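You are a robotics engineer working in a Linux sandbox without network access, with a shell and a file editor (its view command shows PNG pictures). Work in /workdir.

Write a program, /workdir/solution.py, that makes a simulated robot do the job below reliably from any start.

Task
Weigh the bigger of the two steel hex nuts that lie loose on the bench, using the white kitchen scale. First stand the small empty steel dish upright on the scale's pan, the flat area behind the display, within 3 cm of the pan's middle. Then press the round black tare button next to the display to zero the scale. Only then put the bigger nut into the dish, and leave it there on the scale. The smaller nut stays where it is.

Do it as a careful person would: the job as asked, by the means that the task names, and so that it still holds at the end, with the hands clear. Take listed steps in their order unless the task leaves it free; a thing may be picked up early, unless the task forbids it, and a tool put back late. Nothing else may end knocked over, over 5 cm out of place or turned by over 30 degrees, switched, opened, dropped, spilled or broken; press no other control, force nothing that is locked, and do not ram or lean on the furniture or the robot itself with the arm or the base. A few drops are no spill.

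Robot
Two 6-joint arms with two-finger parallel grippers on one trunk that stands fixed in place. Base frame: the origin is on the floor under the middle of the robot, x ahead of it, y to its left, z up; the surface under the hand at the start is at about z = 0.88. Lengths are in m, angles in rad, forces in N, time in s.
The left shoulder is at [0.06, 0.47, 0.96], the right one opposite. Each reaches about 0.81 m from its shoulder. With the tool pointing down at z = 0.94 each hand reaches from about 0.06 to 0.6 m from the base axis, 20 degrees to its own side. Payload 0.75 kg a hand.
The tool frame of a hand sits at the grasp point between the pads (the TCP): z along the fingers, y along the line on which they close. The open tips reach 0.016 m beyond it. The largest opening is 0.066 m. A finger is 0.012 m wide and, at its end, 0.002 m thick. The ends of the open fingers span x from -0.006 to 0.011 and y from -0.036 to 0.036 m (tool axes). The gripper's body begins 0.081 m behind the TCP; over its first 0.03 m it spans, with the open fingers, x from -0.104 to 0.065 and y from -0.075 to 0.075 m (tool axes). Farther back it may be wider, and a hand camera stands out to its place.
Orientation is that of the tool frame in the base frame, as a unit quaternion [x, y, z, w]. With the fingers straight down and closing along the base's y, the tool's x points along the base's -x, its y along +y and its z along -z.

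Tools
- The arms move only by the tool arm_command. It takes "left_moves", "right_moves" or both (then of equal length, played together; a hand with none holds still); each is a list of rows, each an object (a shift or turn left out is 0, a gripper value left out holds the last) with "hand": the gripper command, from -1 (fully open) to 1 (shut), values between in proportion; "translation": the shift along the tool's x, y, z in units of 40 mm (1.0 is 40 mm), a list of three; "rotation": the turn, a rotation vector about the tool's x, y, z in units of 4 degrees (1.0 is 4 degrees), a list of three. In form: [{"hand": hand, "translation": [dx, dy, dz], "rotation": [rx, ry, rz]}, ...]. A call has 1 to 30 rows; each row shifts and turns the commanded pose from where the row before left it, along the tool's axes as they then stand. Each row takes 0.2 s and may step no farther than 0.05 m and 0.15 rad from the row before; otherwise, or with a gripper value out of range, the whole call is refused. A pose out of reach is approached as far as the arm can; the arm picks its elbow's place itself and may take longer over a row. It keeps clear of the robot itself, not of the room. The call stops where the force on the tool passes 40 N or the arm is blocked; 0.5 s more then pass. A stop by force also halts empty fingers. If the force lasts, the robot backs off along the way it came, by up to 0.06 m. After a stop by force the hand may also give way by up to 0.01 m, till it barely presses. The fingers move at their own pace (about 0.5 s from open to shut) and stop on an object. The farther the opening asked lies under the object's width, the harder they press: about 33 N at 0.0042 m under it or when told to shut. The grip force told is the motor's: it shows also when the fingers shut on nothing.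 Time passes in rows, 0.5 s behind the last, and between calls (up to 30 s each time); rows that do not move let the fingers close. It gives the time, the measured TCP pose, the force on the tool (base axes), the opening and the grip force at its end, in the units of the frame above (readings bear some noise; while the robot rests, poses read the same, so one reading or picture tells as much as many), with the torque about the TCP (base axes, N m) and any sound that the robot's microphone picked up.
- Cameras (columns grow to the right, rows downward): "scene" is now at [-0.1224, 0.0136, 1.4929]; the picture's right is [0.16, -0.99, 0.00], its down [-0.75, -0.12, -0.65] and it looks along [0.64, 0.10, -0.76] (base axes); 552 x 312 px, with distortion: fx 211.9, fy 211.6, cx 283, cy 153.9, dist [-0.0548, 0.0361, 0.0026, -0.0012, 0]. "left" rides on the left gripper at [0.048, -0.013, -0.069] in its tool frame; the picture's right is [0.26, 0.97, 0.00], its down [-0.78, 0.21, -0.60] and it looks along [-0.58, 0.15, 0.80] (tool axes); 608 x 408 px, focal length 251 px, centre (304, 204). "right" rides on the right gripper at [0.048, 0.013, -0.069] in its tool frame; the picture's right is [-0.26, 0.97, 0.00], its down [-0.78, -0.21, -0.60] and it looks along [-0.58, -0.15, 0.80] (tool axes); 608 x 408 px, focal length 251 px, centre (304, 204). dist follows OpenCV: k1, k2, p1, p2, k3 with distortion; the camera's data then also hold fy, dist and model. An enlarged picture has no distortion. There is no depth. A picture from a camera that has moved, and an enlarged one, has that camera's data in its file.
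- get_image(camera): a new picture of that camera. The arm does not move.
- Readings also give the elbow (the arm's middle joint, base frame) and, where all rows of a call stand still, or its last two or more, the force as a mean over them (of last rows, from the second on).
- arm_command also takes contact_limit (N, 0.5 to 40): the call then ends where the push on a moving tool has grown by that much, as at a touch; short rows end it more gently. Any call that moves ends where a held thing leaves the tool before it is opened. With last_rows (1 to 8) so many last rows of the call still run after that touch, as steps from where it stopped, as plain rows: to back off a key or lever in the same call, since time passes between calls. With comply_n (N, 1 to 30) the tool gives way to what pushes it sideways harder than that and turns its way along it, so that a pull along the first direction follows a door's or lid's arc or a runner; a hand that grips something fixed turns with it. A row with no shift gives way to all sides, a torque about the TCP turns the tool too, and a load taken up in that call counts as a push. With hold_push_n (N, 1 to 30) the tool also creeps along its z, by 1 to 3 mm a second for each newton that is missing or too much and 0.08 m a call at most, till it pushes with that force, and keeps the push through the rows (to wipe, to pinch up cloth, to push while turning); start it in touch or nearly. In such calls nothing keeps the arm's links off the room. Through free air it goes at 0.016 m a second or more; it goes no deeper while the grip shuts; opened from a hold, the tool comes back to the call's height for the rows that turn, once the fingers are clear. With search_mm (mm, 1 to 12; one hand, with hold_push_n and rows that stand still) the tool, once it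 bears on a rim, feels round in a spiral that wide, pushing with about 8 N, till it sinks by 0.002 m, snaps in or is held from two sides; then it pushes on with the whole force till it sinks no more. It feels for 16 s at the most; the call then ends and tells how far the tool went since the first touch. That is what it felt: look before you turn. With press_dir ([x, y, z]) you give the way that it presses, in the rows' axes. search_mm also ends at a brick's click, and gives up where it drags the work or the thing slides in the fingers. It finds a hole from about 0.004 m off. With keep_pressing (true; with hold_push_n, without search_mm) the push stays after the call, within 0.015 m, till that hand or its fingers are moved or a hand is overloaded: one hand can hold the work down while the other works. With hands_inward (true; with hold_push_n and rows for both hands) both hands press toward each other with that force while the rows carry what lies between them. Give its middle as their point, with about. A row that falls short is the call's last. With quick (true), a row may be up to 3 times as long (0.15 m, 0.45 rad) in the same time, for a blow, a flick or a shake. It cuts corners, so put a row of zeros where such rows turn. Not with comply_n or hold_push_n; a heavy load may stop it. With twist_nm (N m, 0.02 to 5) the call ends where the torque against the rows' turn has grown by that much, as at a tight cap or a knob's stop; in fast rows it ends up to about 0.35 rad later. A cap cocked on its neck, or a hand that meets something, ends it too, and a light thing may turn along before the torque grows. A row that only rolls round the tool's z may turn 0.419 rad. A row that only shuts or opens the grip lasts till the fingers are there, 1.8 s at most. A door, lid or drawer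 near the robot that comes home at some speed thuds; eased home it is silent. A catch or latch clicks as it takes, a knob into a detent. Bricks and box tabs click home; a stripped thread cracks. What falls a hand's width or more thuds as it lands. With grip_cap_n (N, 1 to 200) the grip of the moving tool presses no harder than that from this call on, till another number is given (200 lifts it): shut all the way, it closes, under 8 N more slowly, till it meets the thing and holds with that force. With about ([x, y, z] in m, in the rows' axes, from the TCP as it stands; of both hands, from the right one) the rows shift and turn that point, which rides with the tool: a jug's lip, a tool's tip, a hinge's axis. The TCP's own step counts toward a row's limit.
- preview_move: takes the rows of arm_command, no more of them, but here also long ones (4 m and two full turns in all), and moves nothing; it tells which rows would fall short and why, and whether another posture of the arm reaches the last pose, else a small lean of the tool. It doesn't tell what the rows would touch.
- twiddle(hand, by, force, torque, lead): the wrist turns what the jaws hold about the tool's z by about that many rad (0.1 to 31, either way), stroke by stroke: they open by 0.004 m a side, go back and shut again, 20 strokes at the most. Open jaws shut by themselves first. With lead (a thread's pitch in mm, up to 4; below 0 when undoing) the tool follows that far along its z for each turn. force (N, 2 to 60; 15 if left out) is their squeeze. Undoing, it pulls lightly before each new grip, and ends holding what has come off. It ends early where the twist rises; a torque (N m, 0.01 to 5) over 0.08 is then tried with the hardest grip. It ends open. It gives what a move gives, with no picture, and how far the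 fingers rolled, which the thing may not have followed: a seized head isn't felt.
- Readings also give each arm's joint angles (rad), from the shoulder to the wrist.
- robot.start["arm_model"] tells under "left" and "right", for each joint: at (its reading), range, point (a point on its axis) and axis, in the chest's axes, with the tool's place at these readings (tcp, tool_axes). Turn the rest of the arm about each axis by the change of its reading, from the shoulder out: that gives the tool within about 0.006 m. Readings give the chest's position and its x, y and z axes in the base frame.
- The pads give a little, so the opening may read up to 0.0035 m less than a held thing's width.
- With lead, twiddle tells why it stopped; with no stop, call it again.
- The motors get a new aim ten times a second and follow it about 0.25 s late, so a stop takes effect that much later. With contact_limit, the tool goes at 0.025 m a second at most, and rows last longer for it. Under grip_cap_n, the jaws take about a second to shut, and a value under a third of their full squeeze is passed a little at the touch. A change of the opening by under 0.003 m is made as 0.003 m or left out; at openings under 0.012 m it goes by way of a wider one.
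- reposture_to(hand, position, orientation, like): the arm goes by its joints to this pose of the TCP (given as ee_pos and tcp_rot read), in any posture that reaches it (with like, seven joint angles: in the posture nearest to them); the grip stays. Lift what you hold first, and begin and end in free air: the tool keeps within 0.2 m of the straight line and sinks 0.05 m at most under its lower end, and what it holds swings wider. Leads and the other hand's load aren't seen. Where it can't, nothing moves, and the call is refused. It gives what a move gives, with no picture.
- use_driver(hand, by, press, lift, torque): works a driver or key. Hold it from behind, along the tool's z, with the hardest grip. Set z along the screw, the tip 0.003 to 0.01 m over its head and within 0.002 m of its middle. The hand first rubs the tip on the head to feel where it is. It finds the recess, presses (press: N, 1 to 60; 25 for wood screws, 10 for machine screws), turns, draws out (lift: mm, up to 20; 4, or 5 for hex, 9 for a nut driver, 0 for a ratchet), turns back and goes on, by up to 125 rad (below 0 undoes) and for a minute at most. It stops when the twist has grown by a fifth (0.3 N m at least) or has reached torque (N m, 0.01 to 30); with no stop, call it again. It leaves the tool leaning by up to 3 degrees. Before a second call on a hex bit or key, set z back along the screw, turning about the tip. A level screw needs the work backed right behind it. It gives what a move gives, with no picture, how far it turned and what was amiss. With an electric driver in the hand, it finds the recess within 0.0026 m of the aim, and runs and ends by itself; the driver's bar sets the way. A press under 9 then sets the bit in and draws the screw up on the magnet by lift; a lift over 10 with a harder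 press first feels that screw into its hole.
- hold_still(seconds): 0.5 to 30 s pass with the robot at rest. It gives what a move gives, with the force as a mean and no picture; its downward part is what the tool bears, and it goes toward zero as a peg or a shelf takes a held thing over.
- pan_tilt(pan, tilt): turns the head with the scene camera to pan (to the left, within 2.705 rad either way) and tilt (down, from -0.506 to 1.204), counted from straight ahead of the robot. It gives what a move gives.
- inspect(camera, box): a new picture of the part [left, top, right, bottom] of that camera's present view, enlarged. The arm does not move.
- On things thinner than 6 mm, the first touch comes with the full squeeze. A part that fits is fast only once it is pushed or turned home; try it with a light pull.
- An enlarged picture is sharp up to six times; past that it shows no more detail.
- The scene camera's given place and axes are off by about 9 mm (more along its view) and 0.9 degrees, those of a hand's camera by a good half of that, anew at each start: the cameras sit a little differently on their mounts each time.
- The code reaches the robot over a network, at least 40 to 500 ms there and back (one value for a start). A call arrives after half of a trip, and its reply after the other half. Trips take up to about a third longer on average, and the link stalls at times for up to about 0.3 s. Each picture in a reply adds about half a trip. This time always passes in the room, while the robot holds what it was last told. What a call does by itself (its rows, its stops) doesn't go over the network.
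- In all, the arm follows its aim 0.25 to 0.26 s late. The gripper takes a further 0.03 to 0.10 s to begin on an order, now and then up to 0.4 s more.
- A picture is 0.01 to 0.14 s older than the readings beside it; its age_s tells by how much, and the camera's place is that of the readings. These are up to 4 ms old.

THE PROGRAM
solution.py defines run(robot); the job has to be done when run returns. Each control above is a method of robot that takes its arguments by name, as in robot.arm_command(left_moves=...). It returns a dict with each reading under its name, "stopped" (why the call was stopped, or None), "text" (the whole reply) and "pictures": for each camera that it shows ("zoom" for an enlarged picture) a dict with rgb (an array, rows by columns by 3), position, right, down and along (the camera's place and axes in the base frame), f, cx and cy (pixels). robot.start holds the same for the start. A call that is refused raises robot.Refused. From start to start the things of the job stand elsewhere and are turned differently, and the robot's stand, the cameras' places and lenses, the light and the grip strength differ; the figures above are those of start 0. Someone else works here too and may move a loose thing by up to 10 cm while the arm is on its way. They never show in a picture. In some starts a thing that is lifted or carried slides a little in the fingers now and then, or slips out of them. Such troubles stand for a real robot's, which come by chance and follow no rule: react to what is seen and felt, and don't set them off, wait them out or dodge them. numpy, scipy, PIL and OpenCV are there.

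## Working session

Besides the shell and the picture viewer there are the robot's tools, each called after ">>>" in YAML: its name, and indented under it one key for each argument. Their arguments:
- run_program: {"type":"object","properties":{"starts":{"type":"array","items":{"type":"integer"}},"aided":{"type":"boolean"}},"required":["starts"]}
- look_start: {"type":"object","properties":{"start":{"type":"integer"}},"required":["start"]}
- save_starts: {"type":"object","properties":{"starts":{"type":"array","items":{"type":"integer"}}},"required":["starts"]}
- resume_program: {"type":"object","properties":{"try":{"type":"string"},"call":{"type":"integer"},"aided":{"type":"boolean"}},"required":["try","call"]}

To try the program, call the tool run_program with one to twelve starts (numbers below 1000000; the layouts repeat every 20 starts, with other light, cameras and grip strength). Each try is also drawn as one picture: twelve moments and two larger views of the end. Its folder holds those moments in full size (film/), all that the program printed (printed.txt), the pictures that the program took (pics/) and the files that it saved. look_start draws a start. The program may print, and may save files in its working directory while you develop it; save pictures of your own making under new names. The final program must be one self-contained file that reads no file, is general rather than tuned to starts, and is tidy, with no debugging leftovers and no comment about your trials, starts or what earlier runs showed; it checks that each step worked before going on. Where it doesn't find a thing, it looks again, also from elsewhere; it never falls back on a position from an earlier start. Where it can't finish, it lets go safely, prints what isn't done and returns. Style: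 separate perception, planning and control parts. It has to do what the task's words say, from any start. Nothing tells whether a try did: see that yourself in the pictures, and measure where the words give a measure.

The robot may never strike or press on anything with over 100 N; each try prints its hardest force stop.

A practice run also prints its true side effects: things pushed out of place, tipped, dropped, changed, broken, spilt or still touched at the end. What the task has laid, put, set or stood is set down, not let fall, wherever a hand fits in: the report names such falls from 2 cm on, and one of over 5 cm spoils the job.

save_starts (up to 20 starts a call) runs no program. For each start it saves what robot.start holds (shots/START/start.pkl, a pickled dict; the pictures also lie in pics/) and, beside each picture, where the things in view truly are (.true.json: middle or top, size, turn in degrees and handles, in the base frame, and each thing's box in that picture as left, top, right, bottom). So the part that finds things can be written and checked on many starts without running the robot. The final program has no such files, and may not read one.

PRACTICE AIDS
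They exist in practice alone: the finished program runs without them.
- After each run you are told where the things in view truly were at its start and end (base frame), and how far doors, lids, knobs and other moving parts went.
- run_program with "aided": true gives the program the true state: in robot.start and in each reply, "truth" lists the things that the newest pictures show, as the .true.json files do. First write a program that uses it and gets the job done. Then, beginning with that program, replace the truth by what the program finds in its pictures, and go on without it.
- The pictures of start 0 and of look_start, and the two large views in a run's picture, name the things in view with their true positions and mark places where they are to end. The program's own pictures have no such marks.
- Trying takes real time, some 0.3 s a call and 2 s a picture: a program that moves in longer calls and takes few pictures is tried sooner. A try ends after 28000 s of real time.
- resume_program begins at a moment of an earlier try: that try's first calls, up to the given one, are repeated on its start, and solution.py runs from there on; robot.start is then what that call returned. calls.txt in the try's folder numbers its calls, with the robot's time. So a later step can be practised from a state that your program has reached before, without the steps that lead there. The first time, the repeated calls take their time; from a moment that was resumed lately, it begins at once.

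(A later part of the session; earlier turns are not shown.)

```bash
cd /workdir/dev && cat p4_ctrl.py p5_job.py wrap.py
```

```text
# ===================================================================================== control

class Link:
    """The robot's controls, and its latest readings."""

    def __init__(self, robot):
        self.robot = robot
        self.readings = dict(robot.start)

    def call(self, control, **arguments):
        try:
            reply = getattr(self.robot, control)(**arguments)
        except self.robot.Refused as refusal:
            raise Trouble(f"the robot refused {control}: {refusal}") from refusal
        self.readings.update(reply)
        return reply

    def picture(self, camera, box=None):
        if box is None:
            return self.call("get_image", camera=camera)["pictures"][camera]
        return self.call("inspect", camera=camera, box=[int(round(v)) for v in box])["pictures"]["zoom"]


class Arm:
    """One arm, moved in the bench's true frame, with its joints' friction made up for."""
    # How far each joint trails its command by friction, and how that and its sag under the
    # arm's weight grow for each metre that the wrist is out from the shoulder.
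    FRICTION = np.array([0.14, 0.42, 0.48, 0.15, 0.27, 0.13]) * DEG
    FRICTION_GROWTH = np.array([0, 1.4, 0, 0, 0, 0]) * DEG
    SAG_GROWTH = np.array([0, -2.9, 1.0, 0, 0, 0]) * DEG
    ROW_SHIFT, ROW_TURN, MOST_ROWS = 0.04, 4 * DEG, 30

    def __init__(self, link, side):
        self.link, self.side = link, side
        self.chain = Chain(link.readings["arm_model"][side], link.readings["chest position"])
        self.error = np.zeros(6)
        self.commanded = self.read_pose
        self.slack = np.zeros(6)

    def reading(self, name):
        return self.link.readings[f"{self.side}_{name}"]

    @property
    def read_pose(self):
        return Pose(np.array(self.reading("ee_pos"), float),
                    Rotation.from_quat(self.reading("tcp_rot")).as_matrix())

    @property
    def pose(self):
        return self.read_pose.nudged(self.error)

    @property
    def joints(self):
        return np.array(self.reading("joint angles"))[self.chain.used]

    @property
    def opening(self):
        return self.reading("width")

    def correct(self, true_pose):
        self.error = self.read_pose.change_to(true_pose)

    def as_read(self, true_pose):
        return true_pose.nudged(-self.error)

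    def _lead(self, pose, slack):
        """How far the joints' commands must be ahead; slack tells which way each joint last went."""
        out = self.chain.outreach(pose)
        return out * self.SAG_GROWTH + slack * (self.FRICTION + out * self.FRICTION_GROWTH)

    def _commands(self, targets, step):
        """Commanded poses, a row apart, that take the arm straight from target to target."""
        here = self.read_pose
        joints = self.chain.solve(here, self.joints)
        lag = self.chain.solve(self.commanded, joints) - joints - self._lead(here, self.slack)
        slack, commands = self.slack, []
        for target in map(self.as_read, targets):
            change = here.change_to(target)
            count = math.ceil(max(np.linalg.norm(change[:3]) / step,
                                  np.linalg.norm(change[3:]) / (3.3 * step), 1))
            for share in np.arange(1, count + 1) / count:
                pose = here.nudged(change * share)
                following = self.chain.solve(pose, joints)
                slack = np.clip(slack + (following - joints) / (0.08 * DEG), -1, 1)
                joints = following
                commands.append((self.chain.forward(joints + lag + self._lead(pose, slack))[0], slack))
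            here = target
        return commands

    def _play(self, commands, opening=None, **options):
        """Sends commanded poses as rows; returns why the robot stopped, or None."""
        for first in range(0, len(commands), self.MOST_ROWS):
            rows = []
            for pose, self.slack in commands[first:first + self.MOST_ROWS]:
                step, self.commanded = self.commanded.inverse() @ pose, pose
                rows.append({"translation": (step.p / self.ROW_SHIFT).round(5).tolist(),
                             "rotation": (rotation_vector(step.R) / self.ROW_TURN).round(5).tolist()})
            if opening is not None:
                rows[0]["hand"] = float(np.clip(1 - 2 * opening / MAX_OPENING, -1, 1))
            reply = self.link.call("arm_command", **{f"{self.side}_moves": rows}, **options)
            stopped = reply["stopped"] or next((key for key in reply if "out of reach" in key), None)
            if stopped or options:
                self.commanded = self.read_pose
                return stopped
        return None

    def effort(self, pose):
        return self.chain.effort(self.as_read(pose))

    def within_reach(self, pose):
        return self.chain.within_reach(self.as_read(pose)).nudged(self.error)

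    def move(self, *targets, step=0.022, opening=None):
        commands = self._commands(targets, step)
        stopped = self._play(commands + commands[-1:], opening)
        note('move', self.side, targets[-1].p.round(4), 'miss', (targets[-1].change_to(self.pose) * np.repeat([1000, 1 / DEG], 3)).round(1), 'F', self.reading('force'), 'w', self.opening, round(self.chain.stretch(self.read_pose), 3), stopped) #DEV
        if stopped:
            raise Trouble(f"the {self.side} arm was stopped ({stopped})")

    def settle(self, *targets):
        """Moves slowly, and corrects what the move left over."""
        self.move(*targets, step=0.008)
        for _ in range(2):
            if np.linalg.norm(self.pose.p - targets[-1].p) > 0.0015:
                self.move(targets[-1])

    def grip(self, opening):
        self._play([(self.commanded, self.slack)] * 2, opening)
        note('grip', opening, self.opening, self.reading('grasp_force')) #DEV

    def push_down(self, force):
        """Creeps straight down till it presses with that force."""
        before = self.pose #DEV
        stopped = self._play([(self.commanded, self.slack)] * 8, hold_push_n=force,
                             press_dir=(-UP @ self.commanded.R).round(4).tolist())
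        note('push', force, (before.change_to(self.pose) * np.repeat([1000, 1 / DEG], 3)).round(1), self.pose.p.round(4), 'F', self.reading('force'), stopped) #DEV
        return stopped


class Hand(Arm):
    """An arm with its camera, which tells where the hand truly is."""

    def __init__(self, link, side):
        super().__init__(link, side)
        self.home = Pose(np.array([0.33, 0.34 if side == "left" else -0.34, BENCH_Z + 0.27]), tool_axes())
        self.mount = self._calibrated(link.readings["pictures"][side])
        self.fixed_at = None
        self.trail = []

    def _calibrated(self, picture):
        view = View.of(picture)
        return calibrate_on_fingers(replace(view, pose=self.read_pose.inverse() @ view.pose), self.opening)

    @property
    def doubt(self):
        """How far the believed pose may be shifted and turned; it grows with the way from a fix."""
        way = 1.0
        if self.fixed_at:
            change = self.fixed_at.change_to(self.read_pose)
            way = min(np.linalg.norm(change[:3]) / 0.5 + np.linalg.norm(change[3:]) / 2, 1.0)
        return np.repeat([0.002 + 0.014 * way, (0.6 + 3.4 * way) * DEG], 3)

    def _fix(self, camera):
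        if camera:
            before = self.pose #DEV
            self.correct(camera @ self.mount.inverse())
            note('fix', (before.change_to(self.pose) * np.repeat([1000, 1 / DEG], 3)).round(1)) #DEV
            self.fixed_at = self.read_pose

    def look(self, bench, scale=None, hidden=None):
        """The hand's view; the bench's marks and the scale in it correct the believed pose.

        hidden, if given, are points on a thing that is in the way.
        """
        picture = self.link.picture(self.side)
        self.mount = self.mount or self._calibrated(picture)
        if not self.mount:
            raise Trouble(f"the {self.side} camera does not show the fingertips")
        view = replace(View.of(picture), pose=self.pose @ self.mount).without_dark()
        free = view if hidden is None else view.without(hidden)
        self._fix(bench.locate(free, self.doubt))
        if scale:
            self._fix(locate_on_scale(replace(free, pose=self.pose @ self.mount), scale, self.doubt))
        return replace(view, pose=self.pose @ self.mount)

    def take(self):
        self.grip(0.0)
        self.trail = [self.pose]

    def carry(self, grip, *places):
        """Takes the held thing in straight lines through these poses of it."""
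        here, targets = self.pose @ grip.inverse(), []
        for place in places:
            change = here.change_to(place)
            count = math.ceil(np.linalg.norm(change[3:]) / (20 * DEG))
            targets += [here.nudged(change * k / count) @ grip for k in range(1, count)]
            targets.append(place @ grip)
            here = place
        self.move(*targets, step=0.015)
        self.trail += targets

    def set_down(self):
        """Lowers the held thing the last millimetres till it rests, and lets go."""
        self.push_down(1.5)
        self.grip(self.opening + (0.008 if self.opening > 0.015 else 0.018))
        note('released', self.pose.p.round(4)) #DEV
        self.trail = []

    def withdraw(self):
        """Puts back what the hand still holds, the way it came; then rises and goes home."""
        if self.trail and self.opening > EMPTY:
            self.move(*self.trail[:0:-1], self.trail[0].lifted(0.006), step=0.012)
            self.set_down()
        self.trail = []
        if self.pose.p[2] < BENCH_Z + 0.1:
            self.move(self.within_reach(self.pose.lifted(0.055)), step=0.012)
        if np.linalg.norm(self.pose.p - self.home.p) > 0.03:
            self.move(self.home, step=0.03, opening=MAX_OPENING)


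class Head:
    """The scene camera, which looks at parts of the bench in enlarged pictures."""
    TILT = 0.9

    def __init__(self, link):
        self.link = link
        self.mount = pose_of(np.zeros(6))
        self.pan = self.whole = None

    def aim(self, pan):
        if pan != self.pan:
            self.link.call("pan_tilt", pan=pan, tilt=self.TILT)
            self.pan, self.whole = pan, View.of(self.link.picture("scene"))

    def zoom(self, centre, half):
        corners = Grid.around(centre, half, 1.99 * half).points(centre[2]).reshape(-1, 3)
        pixels = replace(self.whole, pose=self.whole.pose @ self.mount).project(corners)
        size = np.array(self.whole.rgb.shape[1::-1])
        box = np.r_[np.clip(pixels.min(0), 0, size - 20), np.clip(pixels.max(0), 20, size)]
        view = View.of(self.link.picture("scene", box))
        return replace(view, pose=view.pose @ self.mount)


# ===================================================================================== the job

class Watch:
    """Finds the things: with the head first and, where that fails, with the hands from above."""
    AREA = Grid.around([0.39, 0.0], [0.24, 0.55], 0.001)
    TILES = [np.array([0.39, y, BENCH_Z]) for y in (0.03, 0.35, -0.32)]
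    MOUNT_DOUBT = np.array([0.005, 0.005, 0.02] + [0.6 * DEG] * 3)

    def __init__(self, head, hands):
        self.head, self.hands = head, hands
        self.bench = None
        self.scale = None

    def _tiles(self):
        return [self.head.zoom(centre, 0.22) for centre in self.TILES]

    def _sight_scale(self):
        """Finds the scale; returns a close view of it and views of the whole bench."""
        for pan in (0.0, 0.35, -0.35):
            self.head.aim(pan)
            tiles = self._tiles()
            for rough in filter(None, (find_scale(tiles, self.AREA), self.scale)):
                view = self.head.zoom(rough.p, 0.12)
                fitted = fit_scale(view, rough, self.MOUNT_DOUBT * (1e-3 if self.bench else 1))
                if fitted:
                    self.scale, offset = fitted
                    self.head.mount = self.head.mount @ offset
                    return [replace(view, pose=view.pose @ offset) for view in [view] + tiles]
        raise Trouble("the scale is not to be seen")

    def _confirmed(self, shape, views, closer):
        for rough in likely_places(views, self.AREA, shape, self.scale):
            pose = refine(closer(rough.p), shape, rough, 0.001)
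            if pose:
                return pose
        return None

    def _search_from_above(self, shape):
        for hand in self.hands:
            spots = [self.scale @ PAN + [-0.06, 0, 0]] + [
                np.array([x, 0.8 * hand.home.p[1], SCALE_Z]) for x in (0.36, 0.2)]
            for spot in spots:
                axes = turn(UP * hand.chain.bearing(spot) / 2) @ tool_axes(8 * DEG)
                hand.move(hand.within_reach(Pose(spot + 0.13 * UP, axes)), step=0.03)
                view = hand.look(self.bench)
                pose = self._confirmed(shape, [view], lambda _: view)
                if pose:
                    hand.withdraw()
                    return pose
            hand.withdraw()
        raise Trouble(f"the {shape.name} is not to be seen")

    def _sight(self, shape, views):
        return (self._confirmed(shape, views, lambda point: self.head.zoom(point, 0.08))
                or self._search_from_above(shape))

    def survey(self):
        views = self._sight_scale()
        if not self.bench:
            self.bench = BenchMap(views, self.AREA.with_step(0.0015))
            for hand in self.hands:
                hand.look(self.bench)
        zero = read_display(views[0], self.scale)
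        dish, nut = self._sight(DISH, views), self._sight(BIG_NUT, views)
        others = [pose for pose in likely_places(views, self.AREA, SMALL_NUT, self.scale)
                  if flat_distance(pose.p, nut.p) > BIG_NUT.radius]
        return Layout(self.scale, zero, dish, nut, next(iter(others), None))


class Job:
    MOST_STEPS = 14
    PUSHES = (5, 10, 18, 28)

    def __init__(self, robot):
        link = Link(robot)
        self.hands = [Hand(link, side) for side in ("left", "right")]
        self.watch = Watch(Head(link), self.hands)
        self.presses = 0
        self.tared = False
        self.open_steps = ["dish on the pan", "tare", "nut in the dish"]

    def _plan(self, holds, sources, goals, opening, blocks):
        plans = [(plan_transfer(hand.effort, holds, sources, goals, opening, blocks), hand)
                 for hand in self.hands]
        plan, hand = min(plans, key=lambda pair: pair[0].cost)
        note('plan', hand.side, round(plan.cost, 2), 'yaws', round(yaw_of(plan.source) / DEG), round(yaw_of(plan.goal) / DEG), 'z', plan.grip.R[:, 2].round(2)) #DEV
        if plan.cost == math.inf:
            raise Trouble("neither arm reaches")
        return plan, hand

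    def _take(self, hand, shape, plan, turns, opening, heights):
        """Closes in on the thing, looking again at each height, and grips it."""
        source = plan.source
        for height in heights:
            hand.move(hand.within_reach((source @ plan.grip).lifted(height)), opening=opening)
            seen = find_near(hand.look(self.watch.bench), shape, source, 0.02)
            if not seen or flat_distance(seen.p, source.p) > 0.015:
                raise Trouble(f"the {shape.name} is no longer where it was")
            source = nearest_turn(seen, source, turns)
            note('seen', source.p.round(4), round(yaw_of(source) / DEG, 1)) #DEV
        tool = source @ plan.grip
        hand.settle(tool.lifted(heights[-1] - 0.008), tool)
        if np.linalg.norm(hand.pose.p - tool.p) > 0.004:
            raise Trouble(f"the fingers did not get round the {shape.name}")
        hand.take()
        return source

    def _dish_grip(self, hand, view, grip):
        """The tool's pose in the dish's frame as the view shows it, for the dish may slide."""
        pads = hand.pose @ upright(TIP_MIDDLE * [1, 1, 0.4])
        spread = [0.003, 0.001, 0.005, 3 * DEG, 8 * DEG, 3 * DEG]
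        for reach in (0.004, 0.01):
            rim = fit_shape(view, DISH, hand.pose @ grip.inverse(), spread, reach, pads)
            if rim:
                return rim.inverse() @ hand.pose
        if hand.opening < EMPTY:
            raise Trouble("the dish is not in the fingers")
        return grip

    def place_dish(self, layout):
        opening, clearance = 0.028, 0.018
        goals = spun(layout.scale @ upright(PAN + DISH_HEIGHT * UP), 24)
        plan, hand = self._plan(DISH_HOLDS, spun(layout.dish, 24), goals, opening, obstacles(layout, DISH))
        source = self._take(hand, DISH, plan, 24, opening, (0.09, 0.035))
        above = plan.goal.lifted(clearance)
        hand.carry(plan.grip, source.lifted(above.p[2] - source.p[2]))
        grip = self._dish_grip(hand, hand.look(self.watch.bench), plan.grip)
        hand.carry(grip, above)
        view = hand.look(self.watch.bench, layout.scale, DISH.hull(hand.pose @ grip.inverse()))
        grip = self._dish_grip(hand, view, grip)
        hand.carry(grip, plan.goal.lifted(0.006))
        note('expect', (plan.goal @ grip).p.round(4)) #DEV
        hand.set_down()

    def press_tare(self, layout):
        places = spun(layout.scale @ upright(BUTTON), 24)
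        plan, hand = self._plan(BUTTON_HOLDS, places, places, 0.0, [Obstacle(layout.dish, np.zeros(2), DISH_RADIUS)])
        tool = plan.source @ plan.grip
        for height, opening in ((0.08, MAX_OPENING), (0.025, 0.0)):
            hand.move(hand.within_reach(tool.lifted(height)), opening=opening)
            hand.look(self.watch.bench, layout.scale, DISH.hull(layout.dish))
        hand.settle(tool.lifted(0.015), tool.lifted(0.004))
        note('expect', tool.p.round(4)) #DEV
        hand.push_down(self.PUSHES[min(self.presses, len(self.PUSHES) - 1)])
        self.presses += 1

    def place_nut(self, layout):
        opening = BIG_WIDTH + 0.016
        floor = layout.dish.p + (DISH_WALL + BIG_NUT.height - DISH_HEIGHT) * UP
        plan, hand = self._plan(NUT_HOLDS, spun(layout.nut, 6), spun(upright(floor), 24), opening,
                                obstacles(layout, BIG_NUT))
        source = self._take(hand, BIG_NUT, plan, 6, opening, (0.08, 0.025))
        self._check_nut(hand)
        low, high = 0.014, DISH_HEIGHT + 0.008
        away = (source.p - floor) * [1, 1, 0]
        gate = plan.goal.shifted(unit(away) * min(np.linalg.norm(away), 0.09))
        hand.carry(plan.grip, source.lifted(floor[2] + low - source.p[2]), gate.lifted(low))
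        self._check_nut(hand)
        hand.look(self.watch.bench, layout.scale, DISH.hull(layout.dish))
        hand.carry(plan.grip, gate.lifted(high).shifted(-0.015 * unit(away)), plan.goal.lifted(high))
        self._check_nut(hand)
        rim = find_near(hand.look(self.watch.bench), DISH, layout.dish, 0.02)
        if not rim:
            raise Trouble("the dish is no longer where it was")
        fingers = (plan.goal @ plan.grip).R[:, 2]
        goal = plan.goal.shifted(rim.p - layout.dish.p + 0.02 * fingers * [1, 1, 0])
        hand.carry(plan.grip, goal.lifted(high - 0.004), goal.lifted(0.006))
        note('expect', (goal @ plan.grip).p.round(4)) #DEV
        hand.set_down()

    @staticmethod
    def _check_nut(hand):
        if not BIG_WIDTH - 0.005 < hand.opening < 2 * BIG_NUT.radius + 0.002:
            raise Trouble("the nut is not in the fingers")

    def step(self):
        """Looks at the bench and does the first step that is open; True if there is none."""
        layout = self.watch.survey()
        note('LAYOUT', 'scale', layout.scale.p.round(4), 'zero', layout.zero, 'dish', layout.dish.p.round(4), round(layout.dish_offset, 4), 'nut', layout.nut.p.round(4), 'small', layout.small_nut and layout.small_nut.p.round(3)) #DEV
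        if layout.dish_offset > (0.026 if self.tared else 0.02):
            if not on_scale(layout.nut.p, layout.scale):
                self.presses, self.tared = 0, False
            self.open_steps = ["dish on the pan", "tare", "nut in the dish"]
            self.place_dish(layout)
            return False
        self.tared = self.tared or bool(self.presses and layout.zero)
        if not self.tared:
            self.open_steps = ["tare", "nut in the dish"]
            self.press_tare(layout)
        elif not layout.nut_in_dish:
            self.open_steps = ["nut in the dish"]
            self.place_nut(layout)
        else:
            self.open_steps = []
        return not self.open_steps

    def clear_hands(self):
        for hand in self.hands:
            for _ in range(3):
                try:
                    hand.withdraw()
                    break
                except Trouble as trouble:
                    print(f"While withdrawing: {trouble}.")

    def run(self):
        self.clear_hands()
        for _ in range(self.MOST_STEPS):
            try:
                if self.step():
                    print("Done: the bigger nut lies in the dish on the tared scale.")
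                    return
            except Trouble as trouble:
                print(f"Looking again: {trouble}.")
                note('TROUBLE', trouble) #DEV
            self.clear_hands()
        print("Not done:", ", ".join(self.open_steps))


def run(robot):
    Job(robot).run()

# ---- development wrapper
import pickle as _pickle, os as _os
_notes=[]; _rec=None
def note(*a,draw=None):
    n=len(_rec.log)-1 if _rec else 0
    t=_rec.last.get('time_s',0) if _rec else 0
    _notes.append(f'[{n} {t:.0f}s] '+' '.join(str(x) for x in a))
    if draw and _rec:
        _rec.log[-1][1].setdefault('draw',[]).append(draw[0].project(draw[1].points))
class _Rec:
    def __init__(s,r): s._r=r; s.start=r.start; s.Refused=r.Refused; s.log=[('start',r.start,r.start)]; s.last=r.start; s.tag=''
    def __getattr__(s,n):
        f=getattr(s._r,n)
        def g(**k):
            r=f(**k)
            if 'left_ee_pos' in r: s.last=r
            q={a:b for a,b in r.items()}; q['args']=k; q['call']=n
            s.log.append((s.tag or n,q,{a:b for a,b in s.last.items() if a not in('text','pictures','truth','arm_model')})); return r
        return g
_run=run
def run(robot):
    global _rec
    _rec=r=_Rec(robot); np.set_printoptions(suppress=True,precision=4,linewidth=200)
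    try: _run(r)
    finally:
        open('notes.txt','w').write('\n'.join(_notes)+'\n')
        for _,q,_l in r.log:
            for p in q.get('pictures',{}).values():
                if isinstance(p['rgb'],np.ndarray) and q is not robot.start: p['rgb']=cv2.imencode('.png',p['rgb'])[1].tobytes()
        _pickle.dump(r.log,open('log.pkl','wb'))
```

```bash
cd /workdir/dev && ./build.sh && wc -l ../solution.py && cat build.sh && ls ../runs | tail -5
```

```text
1356 ../solution.py
1356 ../solution.py
#!/bin/bash
cd /workdir/dev
if [ "$1" = final ]; then cat p0_head.py p1_see.py p2_things.py p3_plan.py p4_ctrl.py p5_job.py | grep -v '#DEV' > ../solution.py
else cat p0_head.py p1_see.py p2_things.py p3_plan.py p4_ctrl.py p5_job.py $1 wrap.py > ../solution.py; fi
python -c "import sys; sys.path.insert(0,'/workdir'); sys.dont_write_bytecode=True; import solution" && wc -l ../solution.py
010_start0
011_start0
012_start0
012_start1
012_start2
```

>>> run_program:
  starts: [0]

```text
start 0: the program ran to its end; ended at 431 s after 291 calls; force stops 0; side effects: none; picture: runs/013_start0/film.png
truly, at the start (base frame, m): grit dish middle [0.406, -0.219, 0.898], turned 94.0 degrees; kitchen scale pan top [0.408, 0.01, 0.898], turned -90.0 degrees; kitchen scale tare button middle [0.304, -0.045, 0.899], slid to -0.0 (shut 0.0, open 0.002); m-sixteen hex nut middle [0.437, 0.3, 0.886], turned -4.0 degrees; kitchen scale middle [0.39, 0.01, 0.889], turned -90.0 degrees; right wire nail middle [0.56, 0.105, 0.926], slid to 0.0 (shut 0.0, open 0.016); left wire nail middle [0.56, 0.175, 0.926], slid to 0.0 (shut 0.0, open 0.016); plywood feeder base middle [0.57, -0.26, 0.886], turned -87.0 degrees; nailed rail middle [0.56, 0.14, 0.897], turned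 -90.0 degrees; right wood screw middle [0.56, 0.27, 0.925], slid to -0.0 (shut 0.0, open 0.018); mesh vent frame middle [0.595, -0.06, 0.889], turned -92.0 degrees; screwed cleat middle [0.56, 0.31, 0.897], turned -90.0 degrees; beech peg middle [0.64, 0.14, 0.926], slid to 0.0 (shut 0.0, open 0.014); beech makers plaque middle [0.56, -0.42, 0.887], turned -93.0 degrees; pegged joint middle [0.64, 0.14, 0.9], turned -90.0 degrees
truly, at the end (base frame, m): grit dish middle [0.405, 0.004, 0.916], turned 73.0 degrees; kitchen scale pan top [0.408, 0.01, 0.898], turned -90.0 degrees; kitchen scale tare button middle [0.304, -0.045, 0.899], slid to -0.0 (shut 0.0, open 0.002); m-sixteen hex nut middle [0.406, 0.025, 0.917], turned 97.0 degrees; m-ten hex nut middle [0.392, 0.277, 0.884], turned -89.0 degrees; right wood screw middle [0.56, 0.27, 0.925], slid to -0.0 (shut 0.0, open 0.018); screwed cleat middle [0.56, 0.31, 0.897], turned -90.0 degrees; beech makers plaque middle [0.56, -0.42, 0.887], turned -93.0 degrees; plywood feeder base middle [0.57, -0.26, 0.886], turned -87.0 degrees; nailed rail middle [0.56, 0.14, 0.897], turned -90.0 degrees; old batten middle [0.635, 0.31, 0.897], turned -90.0 degrees; rough spare door middle [0.585, 0.51, 0.886], turned -88.0 degrees; rough ramp board middle [0.38, -0.67, 0.889], turned 0.0 degrees; kitchen scale middle [0.39, 0.01, 0.889], turned -90.0 degrees; beech peg middle [0.64, 0.14, 0.926], slid to 0.0 (shut 0.0, open 0.014); glue gun switch middle [0.704, -0.31, 0.921], turned to -0.0 degrees (shut 0.0, open 60.0)
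truly, parts that move: kitchen scale tare button slides from 0 (shut) to 2 (open) mm: -0 at the start, -0 to 2 on the way, -0 at the end; right wire nail slides from 0 (shut) to 16 (open) mm: 0 at the start, 0 to 0 on the way, 0 at the end; left wire nail slides from 0 (shut) to 16 (open) mm: 0 at the start, 0 to 0 on the way, 0 at the end; right wood screw slides from 0 (shut) to 18 (open) mm: -0 at the start, -0 to -0 on the way, -0 at the end; beech peg slides from 0 (shut) to 14 (open) mm: 0 at the start, 0 to 0 on the way, 0 at the end; left wood screw slides from 0 (shut) to 18 (open) mm: -0 at the start, -0 to -0 on the way, -0 at the end; glue gun switch turns from 0 (shut) to 60 (open) degrees: -0 at the start, -0 to -0 on the way, -0 at the end; glue gun trigger slides from 0 (shut) to 14 (open) mm: -0 at the start, -0 to -0 on the way, -0 at the end
Looking again: the dish is no longer where it was.
Looking again: the dish is no longer where it was.
Looking again: the left arm was stopped (stopped in row 8 (left hand): the held thing left the tool; the commanded pose is now the measured one).
Looking again: the dish is no longer where it was.
Looking again: the left arm was stopped (stopped in row 5 (left hand): the held thing left the tool; the commanded pose is now the measured one).
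Looking again: the dish is no longer where it was.
Looking again: the bigger nut is not to be seen.
Looking again: the bigger nut is not to be seen.
Looking again: the bigger nut is not to be seen.
Looking again: neither arm reaches.
Not done: nut in the dish
```

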